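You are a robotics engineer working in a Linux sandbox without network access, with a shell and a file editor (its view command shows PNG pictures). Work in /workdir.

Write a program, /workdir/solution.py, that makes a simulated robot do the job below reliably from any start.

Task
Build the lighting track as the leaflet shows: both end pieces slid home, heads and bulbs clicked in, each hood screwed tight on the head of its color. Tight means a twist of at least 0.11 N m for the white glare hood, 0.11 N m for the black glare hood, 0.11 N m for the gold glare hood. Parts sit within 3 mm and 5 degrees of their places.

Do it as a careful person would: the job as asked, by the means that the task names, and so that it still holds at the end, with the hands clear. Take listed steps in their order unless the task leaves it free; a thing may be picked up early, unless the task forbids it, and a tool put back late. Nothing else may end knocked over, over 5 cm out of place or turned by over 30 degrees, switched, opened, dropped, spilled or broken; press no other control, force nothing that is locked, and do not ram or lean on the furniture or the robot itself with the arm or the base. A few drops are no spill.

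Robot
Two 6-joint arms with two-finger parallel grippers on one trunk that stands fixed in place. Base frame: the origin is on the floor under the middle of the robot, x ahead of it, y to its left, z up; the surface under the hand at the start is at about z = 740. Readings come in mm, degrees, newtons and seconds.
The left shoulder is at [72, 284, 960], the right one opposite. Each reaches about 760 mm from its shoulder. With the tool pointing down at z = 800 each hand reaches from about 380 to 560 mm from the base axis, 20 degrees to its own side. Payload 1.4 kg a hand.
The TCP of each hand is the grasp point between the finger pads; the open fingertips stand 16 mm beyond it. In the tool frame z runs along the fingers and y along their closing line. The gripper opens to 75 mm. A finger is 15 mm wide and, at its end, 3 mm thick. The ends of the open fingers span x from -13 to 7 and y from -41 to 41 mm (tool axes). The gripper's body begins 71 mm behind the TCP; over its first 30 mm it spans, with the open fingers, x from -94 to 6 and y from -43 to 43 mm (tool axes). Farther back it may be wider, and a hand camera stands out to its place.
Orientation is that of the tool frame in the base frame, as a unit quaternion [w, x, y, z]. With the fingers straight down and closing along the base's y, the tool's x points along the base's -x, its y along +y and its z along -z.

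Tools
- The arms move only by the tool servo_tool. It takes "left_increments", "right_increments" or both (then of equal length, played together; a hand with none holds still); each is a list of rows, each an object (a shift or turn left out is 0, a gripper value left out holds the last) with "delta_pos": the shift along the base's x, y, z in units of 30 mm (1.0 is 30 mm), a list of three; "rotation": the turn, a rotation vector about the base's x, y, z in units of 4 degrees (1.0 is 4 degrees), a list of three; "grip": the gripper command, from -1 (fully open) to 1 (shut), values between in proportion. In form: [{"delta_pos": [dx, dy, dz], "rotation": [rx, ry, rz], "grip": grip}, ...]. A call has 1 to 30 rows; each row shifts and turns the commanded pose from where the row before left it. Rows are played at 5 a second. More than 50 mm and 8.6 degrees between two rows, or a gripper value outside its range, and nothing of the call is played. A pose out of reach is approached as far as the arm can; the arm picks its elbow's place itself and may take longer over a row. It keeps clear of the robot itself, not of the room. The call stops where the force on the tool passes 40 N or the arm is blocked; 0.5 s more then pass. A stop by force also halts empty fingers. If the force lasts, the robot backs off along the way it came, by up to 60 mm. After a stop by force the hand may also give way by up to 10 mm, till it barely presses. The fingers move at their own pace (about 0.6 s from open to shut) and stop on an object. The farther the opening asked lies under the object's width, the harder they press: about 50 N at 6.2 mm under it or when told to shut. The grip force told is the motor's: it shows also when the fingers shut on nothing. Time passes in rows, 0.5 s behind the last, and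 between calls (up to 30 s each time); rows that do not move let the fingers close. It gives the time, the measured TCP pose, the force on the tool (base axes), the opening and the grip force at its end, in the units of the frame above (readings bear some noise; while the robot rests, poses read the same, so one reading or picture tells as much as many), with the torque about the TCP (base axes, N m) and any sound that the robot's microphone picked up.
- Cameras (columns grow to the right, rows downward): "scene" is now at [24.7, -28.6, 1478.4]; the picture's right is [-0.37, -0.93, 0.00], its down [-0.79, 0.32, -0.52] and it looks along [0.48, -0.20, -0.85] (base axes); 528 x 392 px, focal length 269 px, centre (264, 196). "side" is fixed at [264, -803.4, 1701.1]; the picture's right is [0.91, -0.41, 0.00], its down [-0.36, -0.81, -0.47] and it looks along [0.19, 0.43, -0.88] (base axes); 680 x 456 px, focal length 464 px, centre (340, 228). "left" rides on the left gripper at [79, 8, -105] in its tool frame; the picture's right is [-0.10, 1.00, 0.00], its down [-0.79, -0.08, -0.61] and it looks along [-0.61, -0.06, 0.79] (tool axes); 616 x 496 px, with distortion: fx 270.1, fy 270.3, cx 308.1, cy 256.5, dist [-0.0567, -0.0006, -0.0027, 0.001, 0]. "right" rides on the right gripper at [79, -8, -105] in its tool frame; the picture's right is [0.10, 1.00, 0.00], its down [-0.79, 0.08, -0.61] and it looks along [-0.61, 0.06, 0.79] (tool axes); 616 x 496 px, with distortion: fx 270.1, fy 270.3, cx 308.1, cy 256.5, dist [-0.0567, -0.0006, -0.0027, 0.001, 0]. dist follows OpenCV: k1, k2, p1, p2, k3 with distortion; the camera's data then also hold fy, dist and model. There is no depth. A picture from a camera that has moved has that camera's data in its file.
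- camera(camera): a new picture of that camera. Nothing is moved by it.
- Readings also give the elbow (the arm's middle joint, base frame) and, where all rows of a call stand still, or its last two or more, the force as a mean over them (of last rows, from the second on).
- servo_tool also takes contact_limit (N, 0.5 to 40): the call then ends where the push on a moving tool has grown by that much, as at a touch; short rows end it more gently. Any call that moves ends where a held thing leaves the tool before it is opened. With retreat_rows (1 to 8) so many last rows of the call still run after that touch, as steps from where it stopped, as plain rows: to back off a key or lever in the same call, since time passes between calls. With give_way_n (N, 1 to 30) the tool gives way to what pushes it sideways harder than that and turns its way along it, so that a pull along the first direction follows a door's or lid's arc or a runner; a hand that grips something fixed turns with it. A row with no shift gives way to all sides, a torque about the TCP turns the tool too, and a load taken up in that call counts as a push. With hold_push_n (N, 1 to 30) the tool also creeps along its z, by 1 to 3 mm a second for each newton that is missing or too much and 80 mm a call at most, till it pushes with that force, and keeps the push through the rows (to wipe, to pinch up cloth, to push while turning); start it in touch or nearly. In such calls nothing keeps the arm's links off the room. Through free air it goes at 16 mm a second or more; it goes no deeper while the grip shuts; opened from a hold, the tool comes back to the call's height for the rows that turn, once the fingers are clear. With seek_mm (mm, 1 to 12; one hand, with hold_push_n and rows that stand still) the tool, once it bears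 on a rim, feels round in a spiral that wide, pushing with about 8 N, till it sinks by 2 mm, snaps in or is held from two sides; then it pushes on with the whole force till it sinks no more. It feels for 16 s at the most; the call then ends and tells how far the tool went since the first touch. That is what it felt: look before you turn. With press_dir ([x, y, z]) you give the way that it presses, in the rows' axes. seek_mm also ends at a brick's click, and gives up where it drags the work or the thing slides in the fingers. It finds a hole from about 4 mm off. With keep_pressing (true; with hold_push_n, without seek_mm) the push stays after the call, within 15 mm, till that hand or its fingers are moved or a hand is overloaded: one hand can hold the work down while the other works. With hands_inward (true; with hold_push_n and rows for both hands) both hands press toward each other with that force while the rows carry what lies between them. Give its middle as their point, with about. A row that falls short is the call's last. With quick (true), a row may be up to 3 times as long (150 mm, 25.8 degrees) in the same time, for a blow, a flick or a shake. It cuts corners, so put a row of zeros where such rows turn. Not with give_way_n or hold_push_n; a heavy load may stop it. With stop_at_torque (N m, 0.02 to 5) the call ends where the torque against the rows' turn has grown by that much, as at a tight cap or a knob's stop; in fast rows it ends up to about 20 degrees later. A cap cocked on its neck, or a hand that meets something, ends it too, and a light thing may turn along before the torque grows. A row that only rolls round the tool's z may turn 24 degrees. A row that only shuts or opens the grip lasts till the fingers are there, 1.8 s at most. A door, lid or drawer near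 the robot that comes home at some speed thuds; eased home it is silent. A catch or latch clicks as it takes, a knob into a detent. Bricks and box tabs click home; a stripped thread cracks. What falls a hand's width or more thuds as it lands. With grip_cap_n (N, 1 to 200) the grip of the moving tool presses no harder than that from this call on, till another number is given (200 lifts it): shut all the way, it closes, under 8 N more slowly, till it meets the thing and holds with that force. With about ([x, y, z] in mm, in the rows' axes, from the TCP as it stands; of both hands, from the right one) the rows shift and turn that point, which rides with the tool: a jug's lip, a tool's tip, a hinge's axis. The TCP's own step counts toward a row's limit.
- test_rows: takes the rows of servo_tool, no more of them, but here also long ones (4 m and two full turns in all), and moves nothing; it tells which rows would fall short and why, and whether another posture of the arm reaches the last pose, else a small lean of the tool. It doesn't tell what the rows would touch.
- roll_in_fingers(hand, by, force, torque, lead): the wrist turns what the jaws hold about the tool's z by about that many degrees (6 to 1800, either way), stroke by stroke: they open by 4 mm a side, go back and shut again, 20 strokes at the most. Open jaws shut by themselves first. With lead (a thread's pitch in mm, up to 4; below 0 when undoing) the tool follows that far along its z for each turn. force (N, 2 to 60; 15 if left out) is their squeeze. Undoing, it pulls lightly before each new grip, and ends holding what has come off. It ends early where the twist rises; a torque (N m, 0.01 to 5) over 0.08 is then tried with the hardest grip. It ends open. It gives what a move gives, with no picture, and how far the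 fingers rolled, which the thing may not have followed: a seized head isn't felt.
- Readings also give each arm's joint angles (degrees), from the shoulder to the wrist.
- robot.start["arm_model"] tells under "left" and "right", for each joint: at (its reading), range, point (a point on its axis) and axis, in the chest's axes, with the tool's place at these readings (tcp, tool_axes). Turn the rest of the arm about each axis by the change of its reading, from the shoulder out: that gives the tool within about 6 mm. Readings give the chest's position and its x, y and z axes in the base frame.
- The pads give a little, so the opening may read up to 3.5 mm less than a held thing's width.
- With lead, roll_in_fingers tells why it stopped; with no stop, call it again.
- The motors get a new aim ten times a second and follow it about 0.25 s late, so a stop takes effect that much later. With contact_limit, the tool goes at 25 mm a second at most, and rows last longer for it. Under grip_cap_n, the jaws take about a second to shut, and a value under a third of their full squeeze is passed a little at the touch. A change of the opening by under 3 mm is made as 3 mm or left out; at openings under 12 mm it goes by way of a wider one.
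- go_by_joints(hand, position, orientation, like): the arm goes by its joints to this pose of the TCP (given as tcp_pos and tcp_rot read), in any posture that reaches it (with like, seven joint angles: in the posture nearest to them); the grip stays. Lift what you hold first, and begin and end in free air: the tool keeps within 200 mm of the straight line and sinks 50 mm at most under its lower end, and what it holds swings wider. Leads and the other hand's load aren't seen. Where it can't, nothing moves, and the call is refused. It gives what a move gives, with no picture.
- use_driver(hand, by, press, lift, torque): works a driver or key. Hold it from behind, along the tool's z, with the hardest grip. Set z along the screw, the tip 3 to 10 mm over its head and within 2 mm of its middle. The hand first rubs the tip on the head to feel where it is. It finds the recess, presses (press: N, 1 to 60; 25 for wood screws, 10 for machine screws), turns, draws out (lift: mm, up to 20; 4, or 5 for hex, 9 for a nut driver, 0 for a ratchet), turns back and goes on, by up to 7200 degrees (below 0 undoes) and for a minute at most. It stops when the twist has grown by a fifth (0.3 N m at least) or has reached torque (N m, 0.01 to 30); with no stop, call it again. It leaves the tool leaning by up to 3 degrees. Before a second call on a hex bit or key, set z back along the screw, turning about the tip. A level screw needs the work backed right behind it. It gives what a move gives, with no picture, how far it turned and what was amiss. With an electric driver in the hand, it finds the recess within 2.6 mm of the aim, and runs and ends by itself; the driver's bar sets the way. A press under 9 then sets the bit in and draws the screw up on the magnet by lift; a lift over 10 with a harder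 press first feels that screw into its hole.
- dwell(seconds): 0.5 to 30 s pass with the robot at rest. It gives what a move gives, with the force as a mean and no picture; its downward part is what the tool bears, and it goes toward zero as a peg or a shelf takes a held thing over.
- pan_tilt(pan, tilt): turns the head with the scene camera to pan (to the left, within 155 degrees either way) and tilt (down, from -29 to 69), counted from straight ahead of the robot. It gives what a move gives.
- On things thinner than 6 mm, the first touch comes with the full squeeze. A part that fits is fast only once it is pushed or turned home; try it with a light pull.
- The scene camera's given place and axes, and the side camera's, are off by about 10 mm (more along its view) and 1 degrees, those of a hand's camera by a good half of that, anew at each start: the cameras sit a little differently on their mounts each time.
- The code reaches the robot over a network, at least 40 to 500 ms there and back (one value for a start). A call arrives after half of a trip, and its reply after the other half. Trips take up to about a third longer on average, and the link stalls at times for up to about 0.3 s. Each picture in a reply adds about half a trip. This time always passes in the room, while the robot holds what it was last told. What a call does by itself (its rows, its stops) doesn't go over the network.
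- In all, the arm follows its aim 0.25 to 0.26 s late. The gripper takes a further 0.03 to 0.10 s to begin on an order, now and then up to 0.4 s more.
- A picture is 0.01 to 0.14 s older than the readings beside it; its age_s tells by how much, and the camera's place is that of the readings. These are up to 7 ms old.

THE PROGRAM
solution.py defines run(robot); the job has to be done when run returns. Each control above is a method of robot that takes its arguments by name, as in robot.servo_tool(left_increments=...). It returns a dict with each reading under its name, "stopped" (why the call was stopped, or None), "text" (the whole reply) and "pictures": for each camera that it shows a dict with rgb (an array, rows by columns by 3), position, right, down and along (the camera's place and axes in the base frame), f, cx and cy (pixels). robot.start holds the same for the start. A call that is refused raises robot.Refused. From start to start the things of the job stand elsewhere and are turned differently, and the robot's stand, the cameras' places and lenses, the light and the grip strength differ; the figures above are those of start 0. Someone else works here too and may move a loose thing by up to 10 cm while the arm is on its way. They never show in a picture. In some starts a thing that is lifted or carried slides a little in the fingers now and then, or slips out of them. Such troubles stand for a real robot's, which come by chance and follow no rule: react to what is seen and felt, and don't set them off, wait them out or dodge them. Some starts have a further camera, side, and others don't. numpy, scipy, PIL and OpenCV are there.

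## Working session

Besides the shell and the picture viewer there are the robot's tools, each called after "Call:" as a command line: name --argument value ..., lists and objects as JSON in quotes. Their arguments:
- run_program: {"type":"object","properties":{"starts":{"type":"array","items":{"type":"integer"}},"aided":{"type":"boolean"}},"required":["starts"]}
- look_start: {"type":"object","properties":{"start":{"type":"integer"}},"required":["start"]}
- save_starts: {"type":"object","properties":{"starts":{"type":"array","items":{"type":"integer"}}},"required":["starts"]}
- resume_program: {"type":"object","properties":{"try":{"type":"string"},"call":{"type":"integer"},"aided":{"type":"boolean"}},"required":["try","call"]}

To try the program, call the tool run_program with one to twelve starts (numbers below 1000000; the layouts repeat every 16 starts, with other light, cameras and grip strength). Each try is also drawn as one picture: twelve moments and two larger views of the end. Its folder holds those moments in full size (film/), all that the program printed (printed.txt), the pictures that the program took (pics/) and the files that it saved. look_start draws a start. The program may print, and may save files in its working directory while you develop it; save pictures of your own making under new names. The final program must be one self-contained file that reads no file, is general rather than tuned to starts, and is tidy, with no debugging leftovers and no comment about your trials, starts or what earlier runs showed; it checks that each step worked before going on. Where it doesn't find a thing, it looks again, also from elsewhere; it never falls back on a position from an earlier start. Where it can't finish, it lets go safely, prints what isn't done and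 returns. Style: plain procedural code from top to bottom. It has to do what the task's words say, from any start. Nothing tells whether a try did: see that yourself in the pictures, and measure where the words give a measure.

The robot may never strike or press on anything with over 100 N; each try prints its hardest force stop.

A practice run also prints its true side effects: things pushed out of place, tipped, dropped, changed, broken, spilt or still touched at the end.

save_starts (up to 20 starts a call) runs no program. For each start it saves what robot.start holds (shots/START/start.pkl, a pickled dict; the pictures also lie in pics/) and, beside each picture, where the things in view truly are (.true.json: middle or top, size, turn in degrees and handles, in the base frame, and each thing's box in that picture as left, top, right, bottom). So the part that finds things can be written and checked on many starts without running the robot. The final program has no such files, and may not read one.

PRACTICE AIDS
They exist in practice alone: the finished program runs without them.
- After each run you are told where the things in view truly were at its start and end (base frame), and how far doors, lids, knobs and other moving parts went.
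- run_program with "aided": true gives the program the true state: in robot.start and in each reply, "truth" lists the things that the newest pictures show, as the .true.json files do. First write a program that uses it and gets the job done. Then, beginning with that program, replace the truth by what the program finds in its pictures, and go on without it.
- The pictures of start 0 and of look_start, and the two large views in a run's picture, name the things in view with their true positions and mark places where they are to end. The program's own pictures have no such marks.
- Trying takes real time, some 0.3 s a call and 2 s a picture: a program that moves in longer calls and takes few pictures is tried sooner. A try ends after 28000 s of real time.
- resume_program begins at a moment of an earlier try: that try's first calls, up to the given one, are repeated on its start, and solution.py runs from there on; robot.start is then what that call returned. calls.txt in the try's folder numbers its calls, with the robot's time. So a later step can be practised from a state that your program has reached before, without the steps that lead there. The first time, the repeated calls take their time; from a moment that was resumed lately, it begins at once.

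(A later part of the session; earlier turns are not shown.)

View /workdir/pics/side0.png

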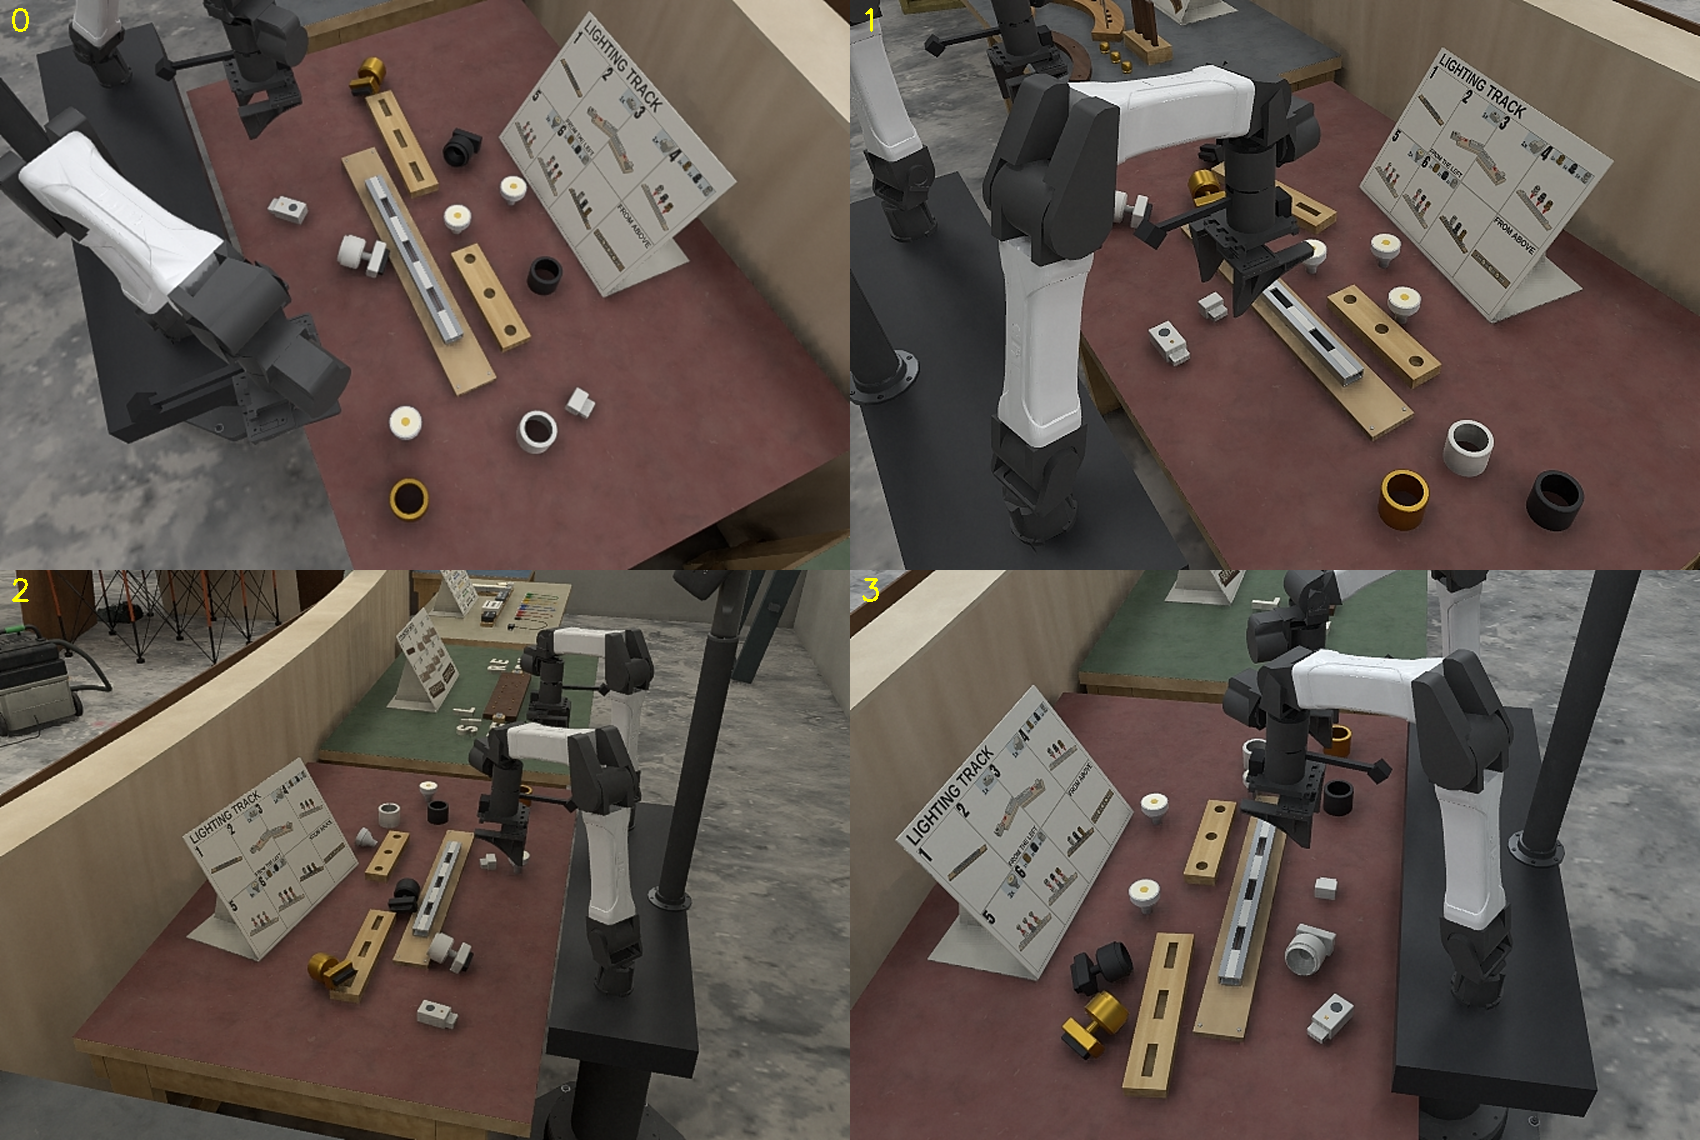

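View /workdir/pics/side1.png

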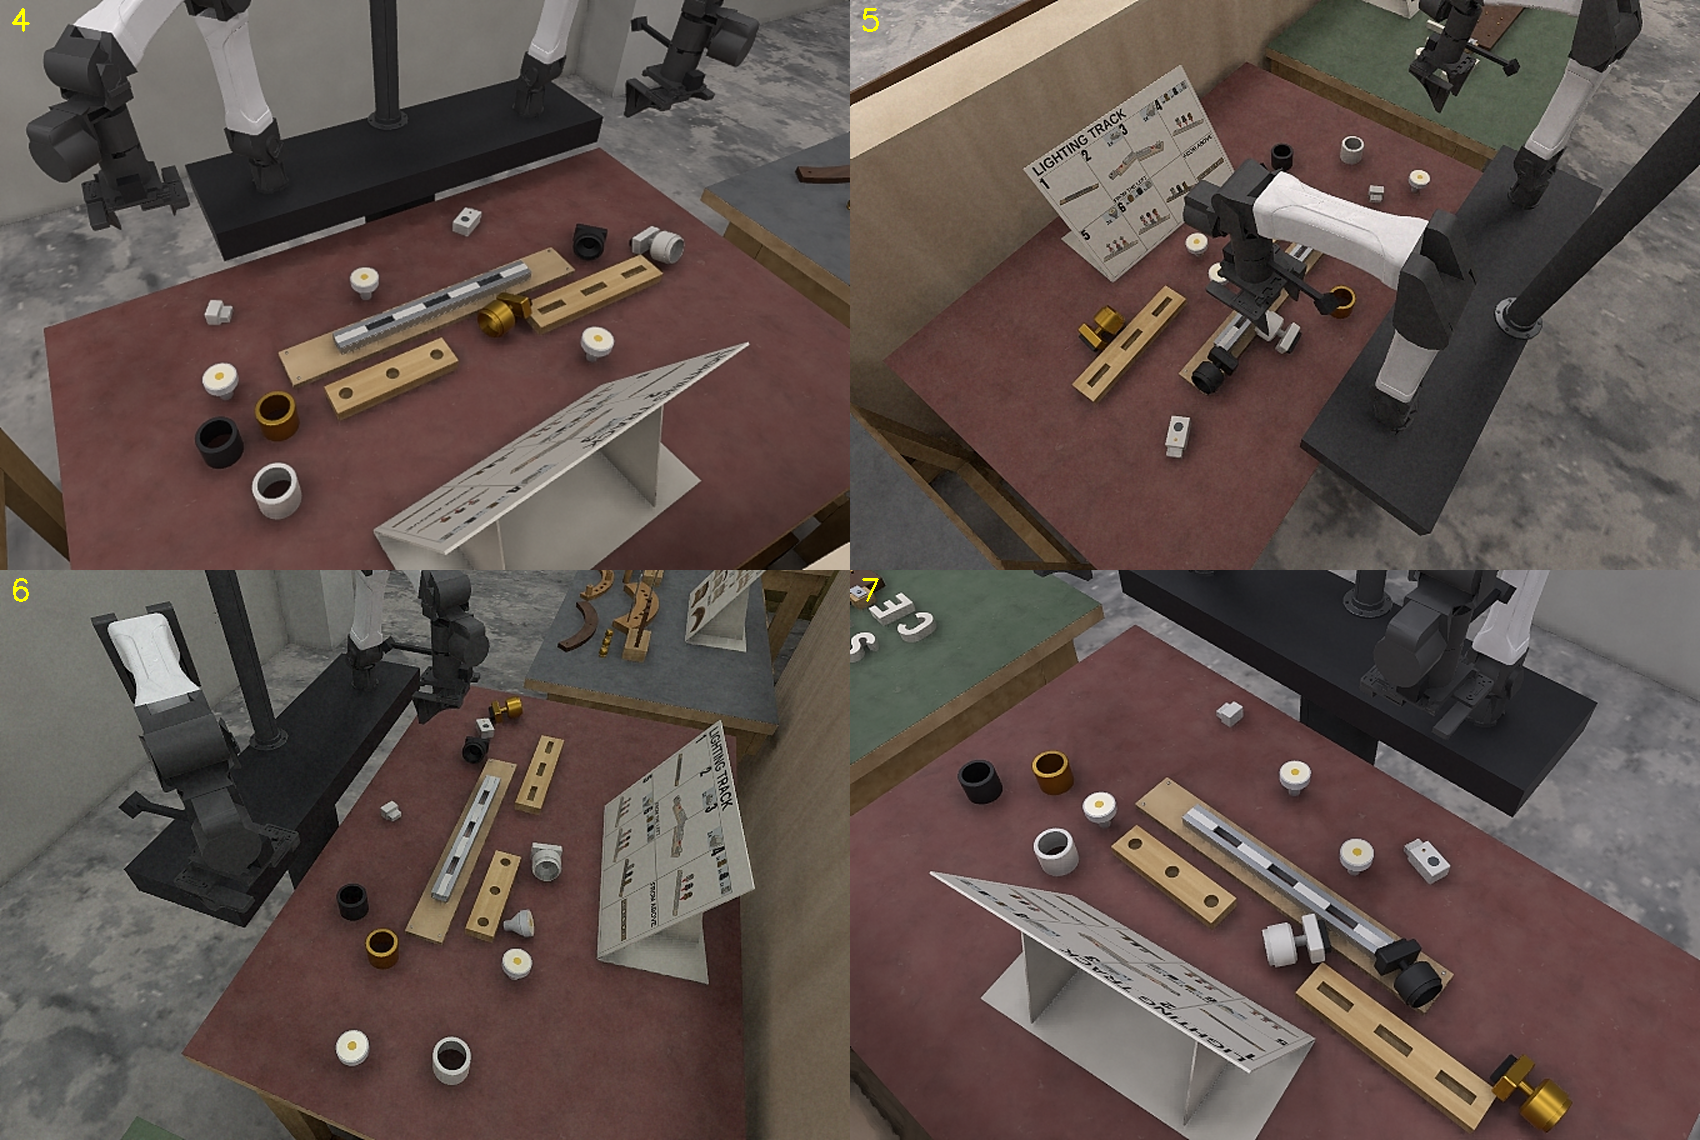

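View /workdir/pics/side2.png

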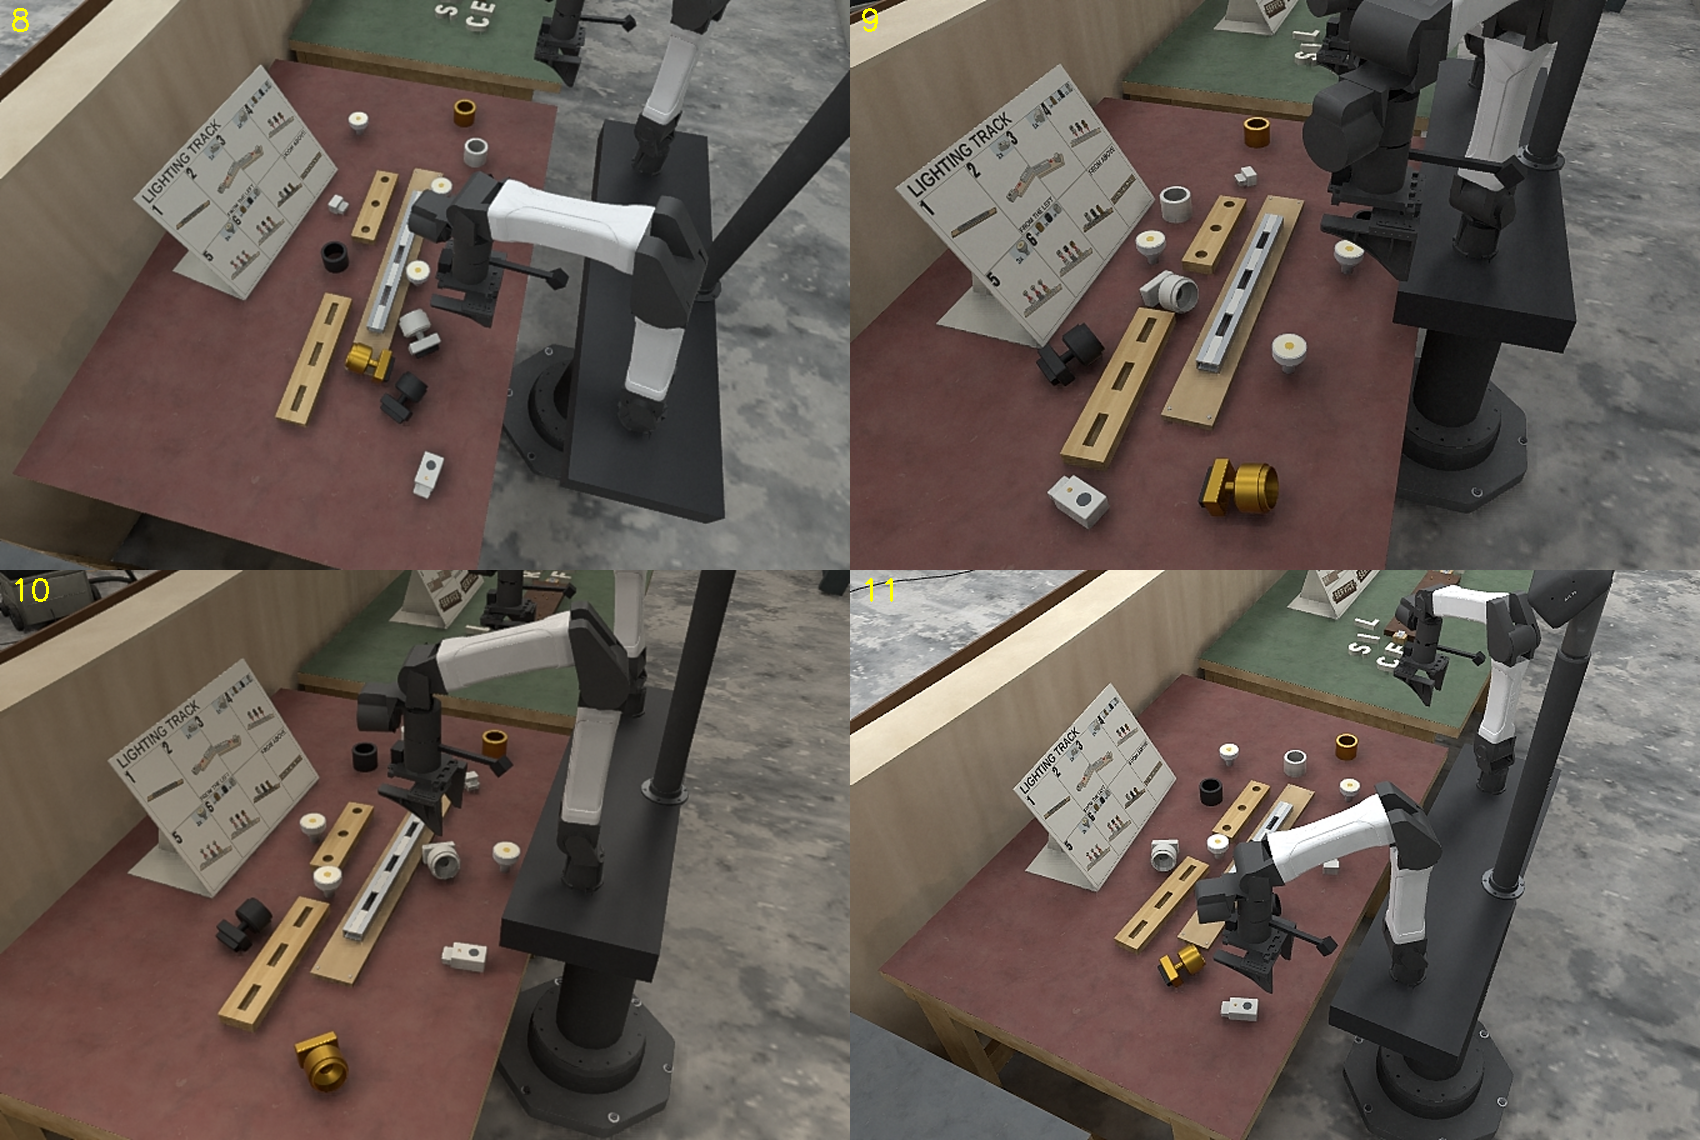

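View /workdir/pics/side3.png

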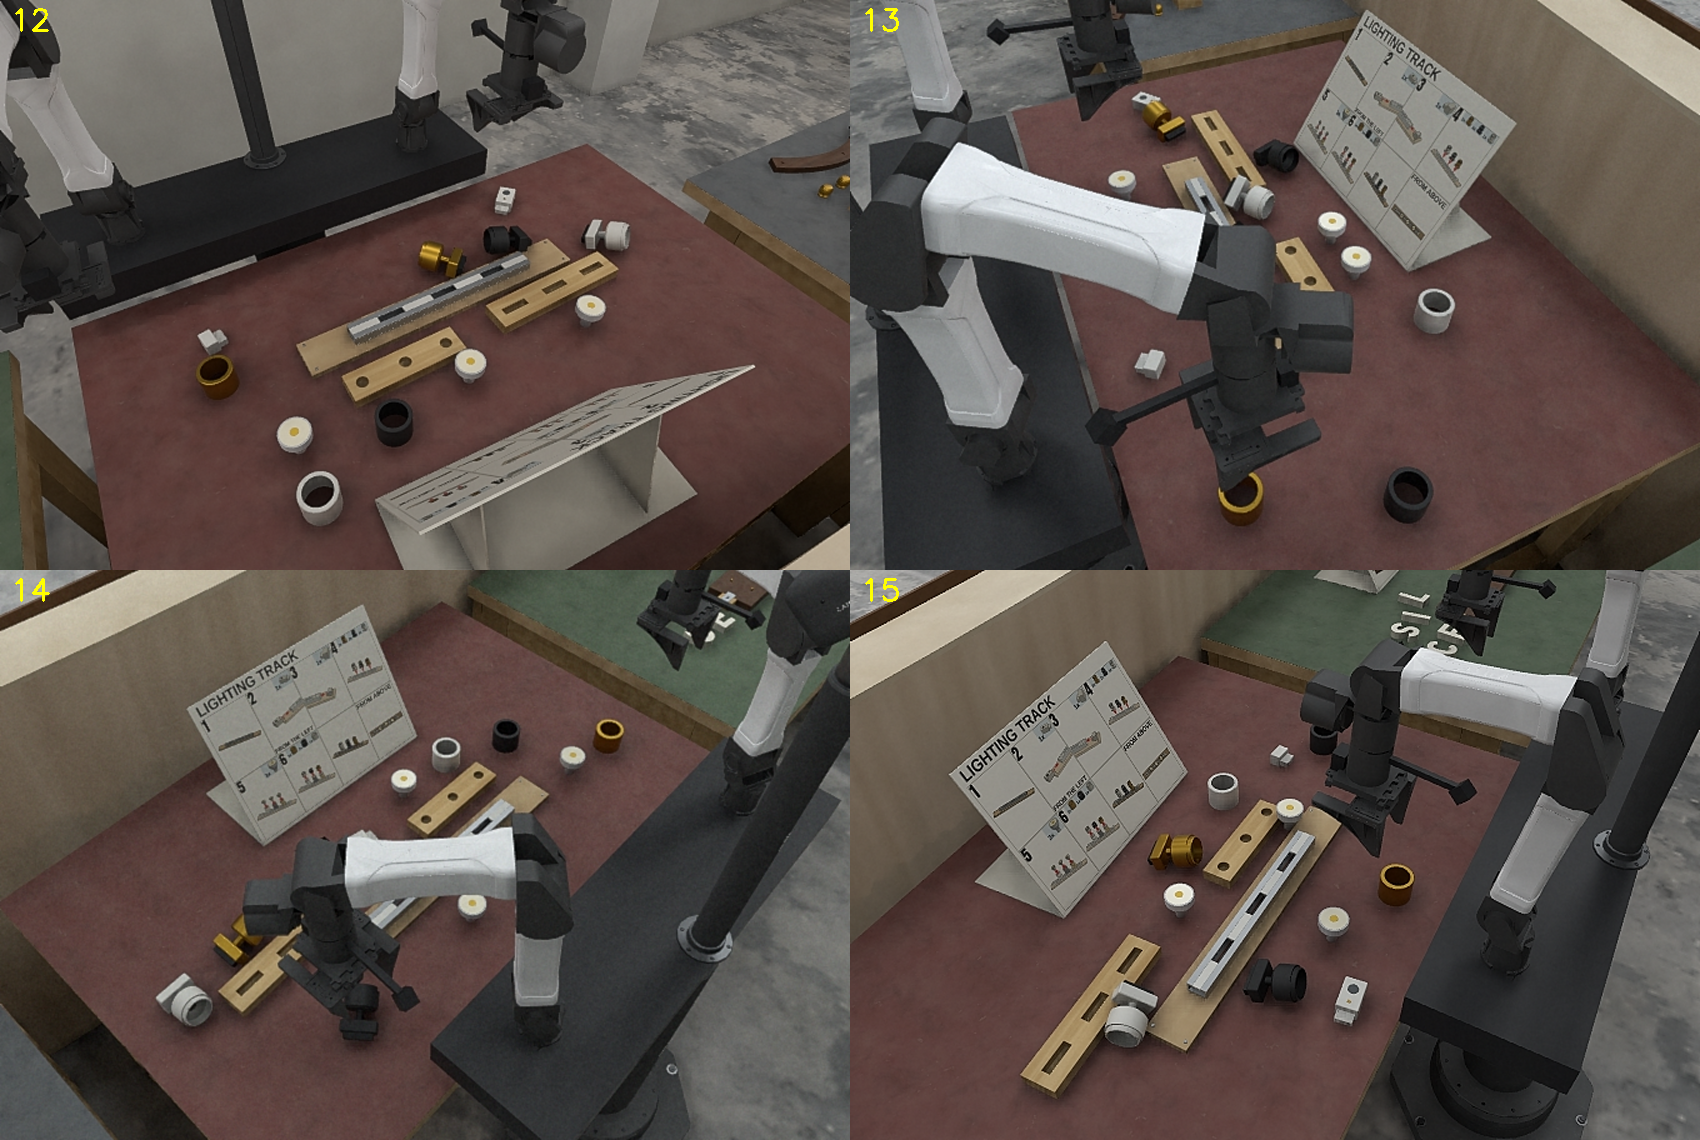

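```bash
cd /workdir; python3 -c "
import cv2, numpy as np
ims=[]
for s in [1,2,3,5,8,9,10,13,15]:
    im=cv2.imread(f'shots/{s}/pics/000_scene.png')
    cv2.putText(im,str(s),(10,30),0,1,(0,255,255),2)
    ims.append(im)
cv2.imwrite(f'pics/a.png',np.vstack([np.hstack(ims[:3]),np.hstack(ims[3:6]),np.hstack(ims[6:])]))
"
python3 - <<'E'
import pickle,numpy as np
for s in range(16):
    d=pickle.load(open(f'/workdir/shots/{s}/start.pkl','rb'))
    P=d['pictures']
    print(s,d['chest position'],d['chest axes'][0],P['scene']['position'],P['scene']['f'],P['left']['f'],P['left']['cx'],P['left']['cy'],P['left']['dist'],P['right']['f'], P['left']['rgb'].shape)
E
```

```text
0 [0.2, 0.1, 960.0] [1.0, 0.0004, 0.0] [  24.7  -28.6 1478.4] 269.2 270.1 308.1 256.5 [-0.0567 -0.0006 -0.0027  0.001   0.    ] 270.1 (496, 616, 3)
1 [-0.1, 0.0, 960.1] [1.0, 0.0, 0.0] [  27.   -17.7 1477.3] 234.7 270.1 308.1 256.5 [-0.0567 -0.0006 -0.0027  0.001   0.    ] 270.1 (496, 616, 3)
2 [0.1, -0.2, 960.0] [1.0, 0.0, 0.0] [  26.6  -19.6 1477.4] 230.9 270.1 308.1 256.5 [-0.0567 -0.0006 -0.0027  0.001   0.    ] 270.1 (496, 616, 3)
3 [-0.1, -0.0, 960.0] [1.0, 0.0, 0.0] [  24.5   -9.9 1473.7] 264.7 270.1 308.1 256.5 [-0.0567 -0.0006 -0.0027  0.001   0.    ] 270.1 (496, 616, 3)
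4 [-0.1, 0.1, 960.0] [1.0, 0.0, 0.0] [  30.6  -20.3 1481.6] 209.0 270.1 308.1 256.5 [-0.0567 -0.0006 -0.0027  0.001   0.    ] 270.1 (496, 616, 3)
5 [-0.1, 0.2, 960.2] [1.0, 0.0, 0.0] [  34.6   14.6 1484.5] 254.5 270.1 308.1 256.5 [-0.0567 -0.0006 -0.0027  0.001   0.    ] 270.1 (496, 616, 3)
6 [0.1, 0.0, 959.8] [1.0, 0.0, 0.0] [  34.1    4.9 1482.7] 218.9 270.1 308.1 256.5 [-0.0567 -0.0006 -0.0027  0.001   0.    ] 270.1 (496, 616, 3)
7 [0.0, -0.1, 960.0] [1.0, 0.0, 0.0] [  21.9   19.6 1473.3] 214.8 270.1 308.1 256.5 [-0.0567 -0.0006 -0.0027  0.001   0.    ] 270.1 (496, 616, 3)
8 [-0.0, -0.0, 959.9] [1.0, 0.0, 0.0] [  34.6   -4.6 1483.2] 212.4 270.1 308.1 256.5 [-0.0567 -0.0006 -0.0027  0.001   0.    ] 270.1 (496, 616, 3)
9 [-0.1, 0.1, 960.1] [1.0, 0.0, 0.0] [  19.7   35.1 1476.8] 220.7 270.1 308.1 256.5 [-0.0567 -0.0006 -0.0027  0.001   0.    ] 270.1 (496, 616, 3)
10 [-0.1, -0.0, 960.0] [1.0, 0.0, 0.0] [  19.7   22.5 1472.3] 198.5 270.1 308.1 256.5 [-0.0567 -0.0006 -0.0027  0.001   0.    ] 270.1 (496, 616, 3)
11 [0.1, 0.1, 960.0] [1.0, 0.0, 0.0] [  38.5    8.9 1488.2] 253.5 270.1 308.1 256.5 [-0.0567 -0.0006 -0.0027  0.001   0.    ] 270.1 (496, 616, 3)
12 [-0.0, -0.1, 960.2] [1.0, 0.0, 0.0] [  20.6   24.5 1473.6] 241.0 270.1 308.1 256.5 [-0.0567 -0.0006 -0.0027  0.001   0.    ] 270.1 (496, 616, 3)
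13 [-0.0, 0.1, 959.9] [1.0, 0.0004, 0.0] [  27.8    2.1 1476.2] 208.8 270.1 308.1 256.5 [-0.0567 -0.0006 -0.0027  0.001   0.    ] 270.1 (496, 616, 3)
14 [0.0, -0.1, 960.1] [1.0, 0.0004, 0.0] [  36.1    8.  1485.3] 266.3 270.1 308.1 256.5 [-0.0567 -0.0006 -0.0027  0.001   0.    ] 270.1 (496, 616, 3)
15 [0.1, -0.1, 960.0] [1.0, 0.0, 0.0] [  22.    32.3 1477.5] 209.4 270.1 308.1 256.5 [-0.0567 -0.0006 -0.0027  0.001   0.    ] 270.1 (496, 616, 3)
```

View /workdir/pics/a.png

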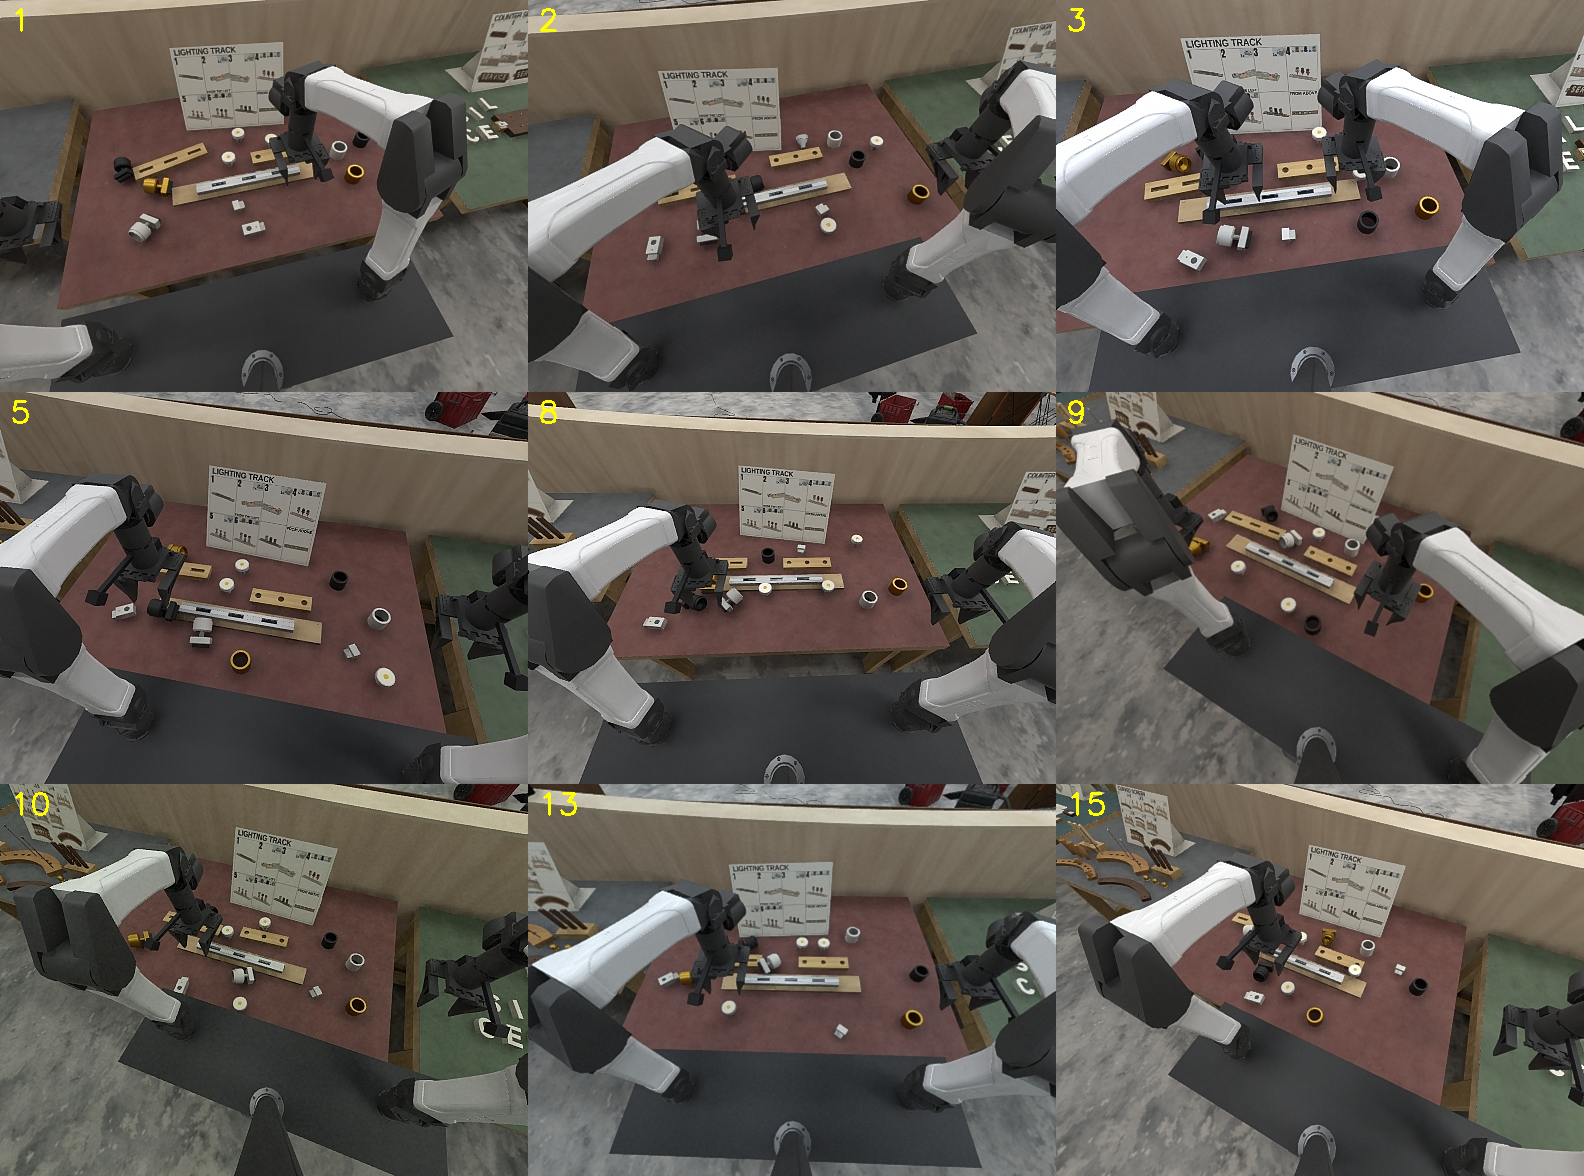

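Call:
look_start --start 3

```text
time: 0.0
left_tcp_pos: [311.8, 118.6, 966.5]
left_tcp_rot: [0.001, 0.005, 1.0, -0.006]
left_contact_force: [-1.8, 0.8, 0.7]
left_ft_torque: [0.0, 0.03, -0.02]
left_width: 75.0
left_finger_force: 0.0
left_joint angles: [31.3, 16.1, 0.0, 89.2, 74.3, 89.5, 30.8]
left_elbow: [139.9, 251.1, 1213.9]
right_tcp_pos: [303.3, -140.2, 966.4]
right_tcp_rot: [0.002, -0.004, 1.0, 0.006]
right_contact_force: [0.0, -0.5, 0.2]
right_ft_torque: [-0.01, 0.02, 0.0]
right_width: 75.0
right_finger_force: 0.0
right_joint angles: [28.9, 12.1, 0.0, 94.3, 73.2, 89.5, 28.4]
right_elbow: [126.0, -264.1, 1218.0]
chest position: [-0.1, -0.0, 960.0]
chest axes: [[1.0, 0.0, 0.0], [0.0, 1.0, 0.0], [0.0, 0.0, 1.0]]
head pan, tilt: [-7.9, 62.2]
pictures: runs/002_start3/pics/000_scene.png, runs/002_start3/pics/000_right.png, runs/002_start3/pics/000_left.png, runs/002_start3/pics/000_side.png
```

```bash
mkdir -p /workdir/dev; cd /workdir/dev; cat > k0.py <<'E'
import pickle,numpy as np
from scipy.spatial.transform import Rotation as Rot
np.set_printoptions(precision=2,suppress=True,linewidth=150)
def expo(p,a,deg):
    T=np.eye(4); R=Rot.from_rotvec(np.array(a)/np.linalg.norm(a)*np.radians(deg)).as_matrix(); T[:3,:3]=R; T[:3,3]=np.array(p)-R@np.array(p); return T
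for s in [0,3,9]:
  d=pickle.load(open(f'/workdir/shots/{s}/start.pkl','rb'))
  for h in ['left','right']:
    m=d['arm_model'][h]
    q0=[0,0,0,90,90,90,0]
    T=np.eye(4)
    print(s,h)
    for i in [0,1,3,4,5,6]:
        print(' ',i,T[:3,:3]@m['point'][i]+T[:3,3],T[:3,:3]@m['axis'][i])
        T=T@expo(m['point'][i],m['axis'][i],q0[i]-m['at'][i])
    print('  tcp',T[:3,:3]@m['tcp']+T[:3,3],(T[:3,:3]@np.array(m['tool_axes']).T).T.ravel())
E
python3 k0.py
```

```text
0 left
  0 [ 60.  300.  -40.9] [ 0.  0. -1.]
  1 [ 80.02 300.01   0.  ] [-0.  1.  0.]
  3 [ 80.04 299.98 264.01] [-0.  1. -0.]
  4 [324.97 299.97 324.05] [-0.  1.  0.]
  5 [364.51 300.   249.98] [ 1. -0. -0.]
  6 [324.96 300.01 214.75] [-0. -0.  1.]
  tcp [280.99 299.95  83.7 ] [-1. -0. -0.  0.  1. -0.  0.  0. -1.]
0 right
  0 [  60.  -300.   -40.9] [0. 0. 1.]
  1 [  80.05 -299.96    0.  ] [0. 1. 0.]
  3 [  79.97 -299.98  264.01] [ 0.  1. -0.]
  4 [ 325.   -300.01  323.93] [ 0.  1. -0.]
  5 [ 364.56 -300.03  249.96] [-1.  0.  0.]
  6 [ 324.98 -300.    214.63] [-0. -0. -1.]
  tcp [ 281.02 -300.07   83.65] [-1.  0. -0.  0.  1. -0. -0. -0. -1.]
3 left
  0 [ 60.  300.  -40.9] [ 0.  0. -1.]
  1 [ 80.01 300.     0.  ] [-0.  1.  0.]
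  3 [ 80.   299.96 264.01] [-0.  1. -0.]
  4 [325.01 299.93 323.99] [-0.  1. -0.]
  5 [364.48 300.03 250.02] [ 1.  0. -0.]
  6 [324.99 300.01 214.69] [0. 0. 1.]
  tcp [280.94 300.    83.74] [-1. -0.  0. -0.  1. -0. -0. -0. -1.]
3 right
  0 [  60.  -300.   -40.9] [0. 0. 1.]
  1 [  80.01 -299.97    0.  ] [0. 1. 0.]
  3 [  79.98 -300.02  264.02] [0. 1. 0.]
  4 [ 325.   -300.    324.01] [0. 1. 0.]
  5 [ 364.51 -299.98  249.99] [-1. -0. -0.]
  6 [ 324.99 -299.98  214.7 ] [ 0.  0. -1.]
  tcp [ 281.01 -300.02   83.73] [-1. -0. -0.  0.  1.  0.  0.  0. -1.]
9 left
  0 [ 60.  300.  -40.9] [ 0.  0. -1.]
  1 [ 80.01 299.93   0.  ] [-0.  1.  0.]
  3 [ 79.94 299.99 263.97] [-0.  1.  0.]
  4 [325.05 299.97 323.99] [-0.  1. -0.]
  5 [364.47 300.   250.02] [ 1.  0. -0.]
  6 [325.01 300.   214.69] [-0. -0.  1.]
  tcp [280.96 299.98  83.77] [-1. -0. -0. -0.  1.  0.  0.  0. -1.]
9 right
  0 [  60.  -300.   -40.9] [0. 0. 1.]
  1 [  80.02 -299.96    0.  ] [0. 1. 0.]
  3 [  80.02 -300.    264.  ] [0. 1. 0.]
  4 [ 324.95 -300.01  324.03] [0. 1. 0.]
  5 [ 364.45 -300.    249.97] [-1. -0. -0.]
  6 [ 325.04 -299.99  214.72] [-0. -0. -1.]
  tcp [ 281.04 -299.99   83.69] [-1.  0.  0.  0.  1. -0. -0. -0. -1.]
```

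```bash
cd /workdir/dev; cat > kin.py <<'E'
import numpy as np
from scipy.spatial.transform import Rotation as Rot
LO=np.array([-148,-88,2,-88,2,-118.]); HI=np.array([173,118,175,88,178,118.])
def rx(a): a=np.radians(a); c,s=np.cos(a),np.sin(a); return np.array([[1,0,0],[0,c,-s],[0,s,c]])
def ry(a): a=np.radians(a); c,s=np.cos(a),np.sin(a); return np.array([[c,0,s],[0,1,0],[-s,0,c]])
def rz(a): a=np.radians(a); c,s=np.cos(a),np.sin(a); return np.array([[c,-s,0],[s,c,0],[0,0,1]])
DOWN=np.diag([-1.,1,-1])
def pose(R,p): T=np.eye(4); T[:3,:3]=R; T[:3,3]=p; return T
def side(h): return 1 if h=='left' else -1
def fk(h,q):
    s=side(h); R=rz(-s*q[0]); p=np.array([60,300*s,960.])+R@[20,0,0]
    R=R@ry(q[1]); p=p+R@[0,0,264]; R=R@ry(q[2]-90); p=p+R@[245,0,60]
    R=R@ry(q[3]-90); p=p+R@[0,0,-74]; R=R@rx(s*(q[4]-90))@rz(s*q[5])
    return pose(R@DOWN,p+R@[-44,0,-166.3])
def ik(h,T):
    s=side(h); R=T[:3,:3]@DOWN; w=T[:3,3]-R@[-44,0,-166.3]-[60,300*s,960]
    az=np.degrees(np.arctan2(w[1],w[0])); M=rz(-az)@R
    b=np.degrees(np.arcsin(np.clip(-M[1,2],-1,1))); a=np.degrees(np.arctan2(M[0,2],M[2,2])); c=np.degrees(np.arctan2(M[1,0],M[1,1]))
    r=np.hypot(w[0],w[1])-20+74*np.sin(np.radians(a)); z=w[2]+74*np.cos(np.radians(a))
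    d=np.hypot(r,z); L=np.hypot(245,60); cs=(d*d-264**2-L*L)/(2*264*L)
    if abs(cs)>1: return None
    e=np.arccos(cs); q2=np.degrees(np.arctan2(r,z)-np.arctan2(L*np.sin(e),264+L*np.cos(e)))
    q3=np.degrees(e)+np.degrees(np.arctan2(60,245))
    return np.array([-s*az,q2,q3,a+180-q2-q3,90+s*b,s*c])
def margin(q): return -99 if q is None else min((q-LO).min(),(HI-q).min())
def quat(R): x,y,z,w=Rot.from_matrix(R).as_quat(); return [float(w),float(x),float(y),float(z)]
def mat(q): return Rot.from_quat([q[1],q[2],q[3],q[0]]).as_matrix()
E
python3 - <<'E'
import sys; sys.path.insert(0,'/workdir/dev')
from kin import *
import pickle
np.set_printoptions(precision=2,suppress=True,linewidth=150)
for s in [0,3,9]:
  d=pickle.load(open(f'/workdir/shots/{s}/start.pkl','rb'))
  for h in ['left','right']:
    q=np.delete(d[h+'_joint angles'],2); T=fk(h,q)
    print(T[:3,3]-d[h+'_tcp_pos'],np.degrees(Rot.from_matrix(T[:3,:3].T@mat(d[h+'_tcp_rot'])).as_rotvec()),ik(h,T)-q)
for k in range(5):
    q=np.random.uniform(LO+20,HI-20); q[1]=abs(q[1])/2; print(q,ik('left',fk('left',q)))
# reach vs tilt
for z in [760,780,820,860]:
  print('z',z)
  for tilt in [-45,-30,-15,0,10,20,30,40,50,60,75,90]:
    rs=[r for r in range(0,800,5) if margin(ik('left',pose(ry(-tilt)@DOWN,[60+r,300,z])))>2]
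    print('  ',tilt,(rs[0],rs[-1]) if rs else None,end='')
  print()
E
```

```text
[ 0.22  0.07 -0.15] [-0.1   0.05 -0.04] [ 0.  0. -0.  0.  0.  0.]
[ 0.03 -0.26  0.17] [ 0.04 -0.01 -0.03] [-0.  0. -0.  0.  0. -0.]
[-0.02  0.25  0.02] [ 0.05 -0.03  0.07] [-0.  0. -0.  0.  0. -0.]
[ 0.02  0.08 -0.26] [-0.06 -0.12  0.04] [-0. -0. -0.  0.  0. -0.]
[-0.04  0.08  0.09] [ 0.04 -0.05  0.03] [ 0.  0. -0.  0.  0.  0.]
[-0.58 -0.03 -0.33] [-0.1  -0.07  0.03] [ 0. -0.  0.  0.  0.  0.]
[80.36 22.   65.87 -3.51 65.39 63.89] [80.36 22.   65.87 -3.51 65.39 63.89]
[-37.13  31.16  46.15  13.37 105.04  33.18] [-37.13  31.16  46.15  13.37 105.04  33.18]
[103.65  40.6   82.94  51.98 110.42 -68.94] [103.65  40.6   82.94  51.98 110.42 -68.94]
[134.95  39.65 141.45  61.51 148.24  -9.17] [134.95  39.65 141.45  61.51 148.24  -9.17]
[149.7   43.49 139.58  56.84  84.25  12.25] [149.7   43.49 139.58  56.84  84.25  12.25]
z 760
   -45 (0, 275)   -30 (0, 350)   -15 (10, 425)   0 (65, 490)   10 (105, 530)   20 (150, 575)   30 (195, 615)   40 (235, 655)   50 (270, 690)   60 (320, 720)   75 (470, 745)   90 (590, 750)
z 780
   -45 (0, 265)   -30 (0, 345)   -15 (0, 420)   0 (50, 485)   10 (90, 530)   20 (135, 570)   30 (185, 615)   40 (230, 655)   50 (270, 690)   60 (300, 720)   75 (450, 750)   90 (580, 755)
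z 820
   -45 (0, 245)   -30 (0, 325)   -15 (0, 405)   0 (0, 480)   10 (0, 520)   20 (40, 565)   30 (130, 610)   40 (205, 650)   50 (260, 685)   60 (300, 720)   75 (405, 755)   90 (560, 765)
z 860
   -45 (0, 210)   -30 (0, 295)   -15 (0, 385)   0 (0, 465)   10 (0, 510)   20 (20, 555)   30 (65, 600)   40 (115, 640)   50 (210, 680)   60 (280, 715)   75 (335, 755)   90 (530, 770)
```

```bash
cd /workdir/dev; cat > ex.py <<'E'
import time,pickle
G={'r':None,'last':None,'log':[]}
def T_of(rep,h): return pose(mat(rep[h+'_tcp_rot']),rep[h+'_tcp_pos'])
def q_of(rep,h): return np.delete(np.array(rep[h+'_joint angles']),2)
def brief(rep,h):
    return f"t={rep['time']} pos={rep[h+'_tcp_pos']} F={rep[h+'_contact_force']} Tq={rep[h+'_ft_torque']} w={rep[h+'_width']} ff={rep[h+'_finger_force']} stopped={rep['stopped']}"
def call(name,**kw):
    t=time.time(); rep=getattr(G['r'],name)(**kw)
    if 'left_tcp_pos' in rep: G['last']=rep
    G['log'].append((name,kw,rep)); return rep
def rows_between(A,B,step=25,ang=6):
    d=B[:3,3]-A[:3,3]; rv=np.degrees(Rot.from_matrix(B[:3,:3]@A[:3,:3].T).as_rotvec())
    n=int(max(1,np.ceil(np.linalg.norm(d)/step),np.ceil(np.linalg.norm(rv)/ang)))
    return [{'delta_pos':list(map(float,d/n/30)),'rotation':list(map(float,rv/n/4))} for _ in range(n)]
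def goto(h,T,step=25,ang=6,**kw):
    rows=rows_between(T_of(G['last'],h),T,step,ang)
    for i in range(0,len(rows),30): rep=call('servo_tool',**{h+'_increments':rows[i:i+30]},**kw)
    E=T_of(rep,h); print('goto',h,'err',np.round(E[:3,3]-T[:3,3],1),np.round(np.degrees(Rot.from_matrix(E[:3,:3]@T[:3,:3].T).as_rotvec()),1),brief(rep,h),list(rep.get('pictures',{})))
    return rep
def tool(p,tilt=0,az=0,roll=0): return pose(rz(az)@ry(-tilt)@rz(roll)@DOWN,p)
def save(): pickle.dump(G['log'],open('log.pkl','wb'))
def begin(robot): G['r']=robot; G['last']=robot.start; G['log'].append(('start',{},robot.start))
E
cat > e1.py <<'E'
def run(robot):
    begin(robot)
    print(robot.start.get('truth'))
    rep=goto('right',tool([560,-20,900],20,25)); print(rep['text']); print(rep.keys())
    rep=call('camera',camera='right'); print(rep['text']); print(rep.keys())
    rep=goto('right',tool([640,-20,940],20,10))
    call('camera',camera='right')
    rep=goto('right',tool([650,60,900],10,20))
    call('camera',camera='right')
    rep=goto('right',tool([400,-300,950],0,0))
    rep=goto('left',tool([640,160,930],20,-5))
    call('camera',camera='left')
    rep=goto('left',tool([400,150,880],-20,0))
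    call('camera',camera='left')
    rep=goto('left',tool([300,180,840],-20,0))
    call('camera',camera='left')
    rep=call('test_rows',left_increments=[{'delta_pos':[20,0,0]}]); print(rep)
    rep=call('pan_tilt',pan=0,tilt=50); print(rep['text'],list(rep.get('pictures',{})))
    rep=call('dwell',seconds=0.5); print(rep['text'],list(rep.get('pictures',{})))
    save()
E
cat kin.py ex.py e1.py > ../solution.py
```

```text
(no output)
```

Call:
run_program --starts '[3]' --aided true

```text
start 3: the program ran to its end; ended at 18 s after 16 calls; force stops 0; side effects: none; picture: runs/003_start3/film.png
truly, at the start (base frame, mm): power feed middle [254.0, 302.0, 753.0], turned 58.0 degrees; end cap middle [286.0, 26.0, 753.0], turned 87.0 degrees; white track head middle [297.0, 178.0, 766.0], turned 166.0 degrees; black track head middle [613.0, 266.0, 766.0], turned -64.0 degrees; gold track head middle [587.0, 369.0, 766.0], turned -33.0 degrees; spot bulb middle [451.0, -222.0, 765.0], turned -29.0 degrees; spot bulb middle [626.0, -115.0, 765.0], turned -33.0 degrees; spot bulb middle [582.0, 114.0, 765.0], turned -58.0 degrees; white glare hood middle [466.0, -326.0, 763.0], turned -136.0 degrees; black glare hood middle [288.0, -210.0, 763.0], turned 10.0 degrees; gold glare hood middle [307.0, -399.0, 763.0], turned -38.0 degrees; bulb block middle [508.0, -65.0, 751.0], turned -90.0 degrees; head block middle [503.0, 317.0, 751.0], turned -85.0 degrees
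truly, at the end (base frame, mm): power feed middle [254.0, 302.0, 753.0], turned 58.0 degrees; end cap middle [286.0, 26.0, 753.0], turned 87.0 degrees; white track head middle [297.0, 178.0, 766.0], turned 166.0 degrees; black track head middle [613.0, 266.0, 766.0], turned -64.0 degrees; gold track head middle [587.0, 369.0, 766.0], turned -33.0 degrees; spot bulb middle [451.0, -222.0, 765.0], turned -29.0 degrees; spot bulb middle [626.0, -115.0, 765.0], turned -33.0 degrees; spot bulb middle [582.0, 114.0, 765.0], turned -58.0 degrees; white glare hood middle [466.0, -326.0, 763.0], turned -136.0 degrees; black glare hood middle [288.0, -210.0, 763.0], turned 10.0 degrees; gold glare hood middle [307.0, -399.0, 763.0], turned -38.0 degrees; head block middle [503.0, 317.0, 751.0], turned -85.0 degrees; bulb block middle [508.0, -65.0, 751.0], turned -90.0 degrees
e': [50.0, 50.0, 51.0], 'yaw': -33.0, 'tilt': 0, 'foot_top_z': [740.0, 791.0]}, {'name': 'spot bulb', 'centre': [582.0, 114.0, 765.0], 'size': [50.0, 50.0, 51.0], 'yaw': -58.0, 'tilt': 0, 'foot_top_z': [740.0, 791.0]}, {'name': 'white glare hood', 'centre': [466.0, -326.0, 763.0], 'size': [58.0, 58.0, 46.0], 'yaw': -136.0, 'tilt': 0, 'foot_top_z': [740.0, 786.0]}, {'name': 'black glare hood', 'centre': [288.0, -210.0, 763.0], 'size': [58.0, 58.0, 46.0], 'yaw': 10.0, 'tilt': 0, 'foot_top_z': [740.0, 786.0]}, {'name': 'gold glare hood', 'centre': [307.0, -399.0, 763.0], 'size': [58.0, 58.0, 46.0], 'yaw': -38.0, 'tilt': 0, 'foot_top_z': [740.0, 786.0]}, {'name': 'head block', 'centre': [503.0, 317.0, 751.0], 'size': [280.0, 60.0, 22.0], 'yaw': -85.0, 'tilt': 0, 'foot_top_z': [740.0, 762.0]}, {'name': 'bulb block', 'centre': [508.0, -65.0, 751.0], 'size': [210.0, 55.0, 22.0], 'yaw': -90.0, 'tilt': 0, 'foot_top_z':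 [740.0, 762.0]}], 'pictures': {}}
time: 16.7
left_tcp_pos: [297.4, 182.0, 837.2]
left_tcp_rot: [-0.184, -0.001, 0.983, 0.004]
left_contact_force: [4.9, -1.1, -2.5]
left_ft_torque: [0.05, 0.04, -0.03]
left_width: 75.0
left_finger_force: 0.0
left_joint angles: [19.3, 34.6, 0.0, 100.7, 65.0, 83.5, 18.3]
left_elbow: [219.9, 244.0, 1177.1]
right_tcp_pos: [400.3, -302.2, 947.0]
right_tcp_rot: [-0.003, 0.002, 1.0, -0.005]
right_contact_force: [-0.5, -0.6, -0.5]
right_ft_torque: [0.0, -0.1, -0.05]
right_width: 75.0
right_finger_force: 0.0
right_joint angles: [-0.1, 25.5, 0.0, 80.8, 74.0, 90.6, 0.1]
right_elbow: [194.2, -299.9, 1198.0]
chest position: [-0.1, -0.0, 960.0]
chest axes: [[1.0, 0.0, 0.0], [0.0, 1.0, 0.0], [0.0, 0.0, 1.0]]
head pan, tilt: [0.1, 49.9] []
time: 17.8
left_tcp_pos: [297.4, 182.0, 837.2]
left_tcp_rot: [-0.184, -0.001, 0.983, 0.004]
left_contact_force: [4.4, -1.0, -0.8]
left_mean force: [4.52, -0.64, -1.45]
left_ft_torque: [0.07, 0.02, -0.06]
left_width: 75.0
left_finger_force: 0.0
left_joint angles: [19.3, 34.5, 0.0, 100.7, 65.0, 83.5, 18.3]
left_elbow: [219.9, 244.0, 1177.1]
right_tcp_pos: [400.3, -302.2, 947.0]
right_tcp_rot: [-0.003, 0.002, 1.0, -0.005]
right_contact_force: [-0.3, 0.8, -0.4]
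right_mean force: [0.06, 0.13, -0.91]
right_ft_torque: [-0.02, -0.02, -0.03]
right_width: 75.0
right_finger_force: 0.0
right_joint angles: [-0.1, 25.5, 0.0, 80.8, 74.0, 90.6, 0.1]
right_elbow: [192.8, -300.0, 1198.0]
chest position: [-0.1, -0.0, 960.0]
chest axes: [[1.0, 0.0, 0.0], [0.0, 1.0, 0.0], [0.0, 0.0, 1.0]]
head pan, tilt: [0.1, 49.9] []
```

```bash
cd /workdir; ls -R runs | tail -60
```

```text
002_start3
003_start3

runs/002_start3:
pics

runs/002_start3/pics:
000_left.json
000_left.png
000_right.json
000_right.png
000_scene.json
000_scene.png
000_side.json
000_side.png

runs/003_start3:
calls.txt
film
film.png
log.pkl
pics
printed.txt
solution.py

runs/003_start3/film:
00_0s.png
01_0s.png
02_5s.png
03_5s.png
04_5s.png
05_11s.png
06_11s.png
07_17s.png
08_17s.png
09_17s.png
10_18s.png
11_18s.png

runs/003_start3/pics:
000_left.json
000_left.png
000_right.json
000_right.png
000_scene.json
000_scene.png
000_side.json
000_side.png
002_right.json
002_right.png
004_right.json
004_right.png
007_right.json
007_right.png
011_left.json
011_left.png
013_left.json
013_left.png
015_left.json
015_left.png
```

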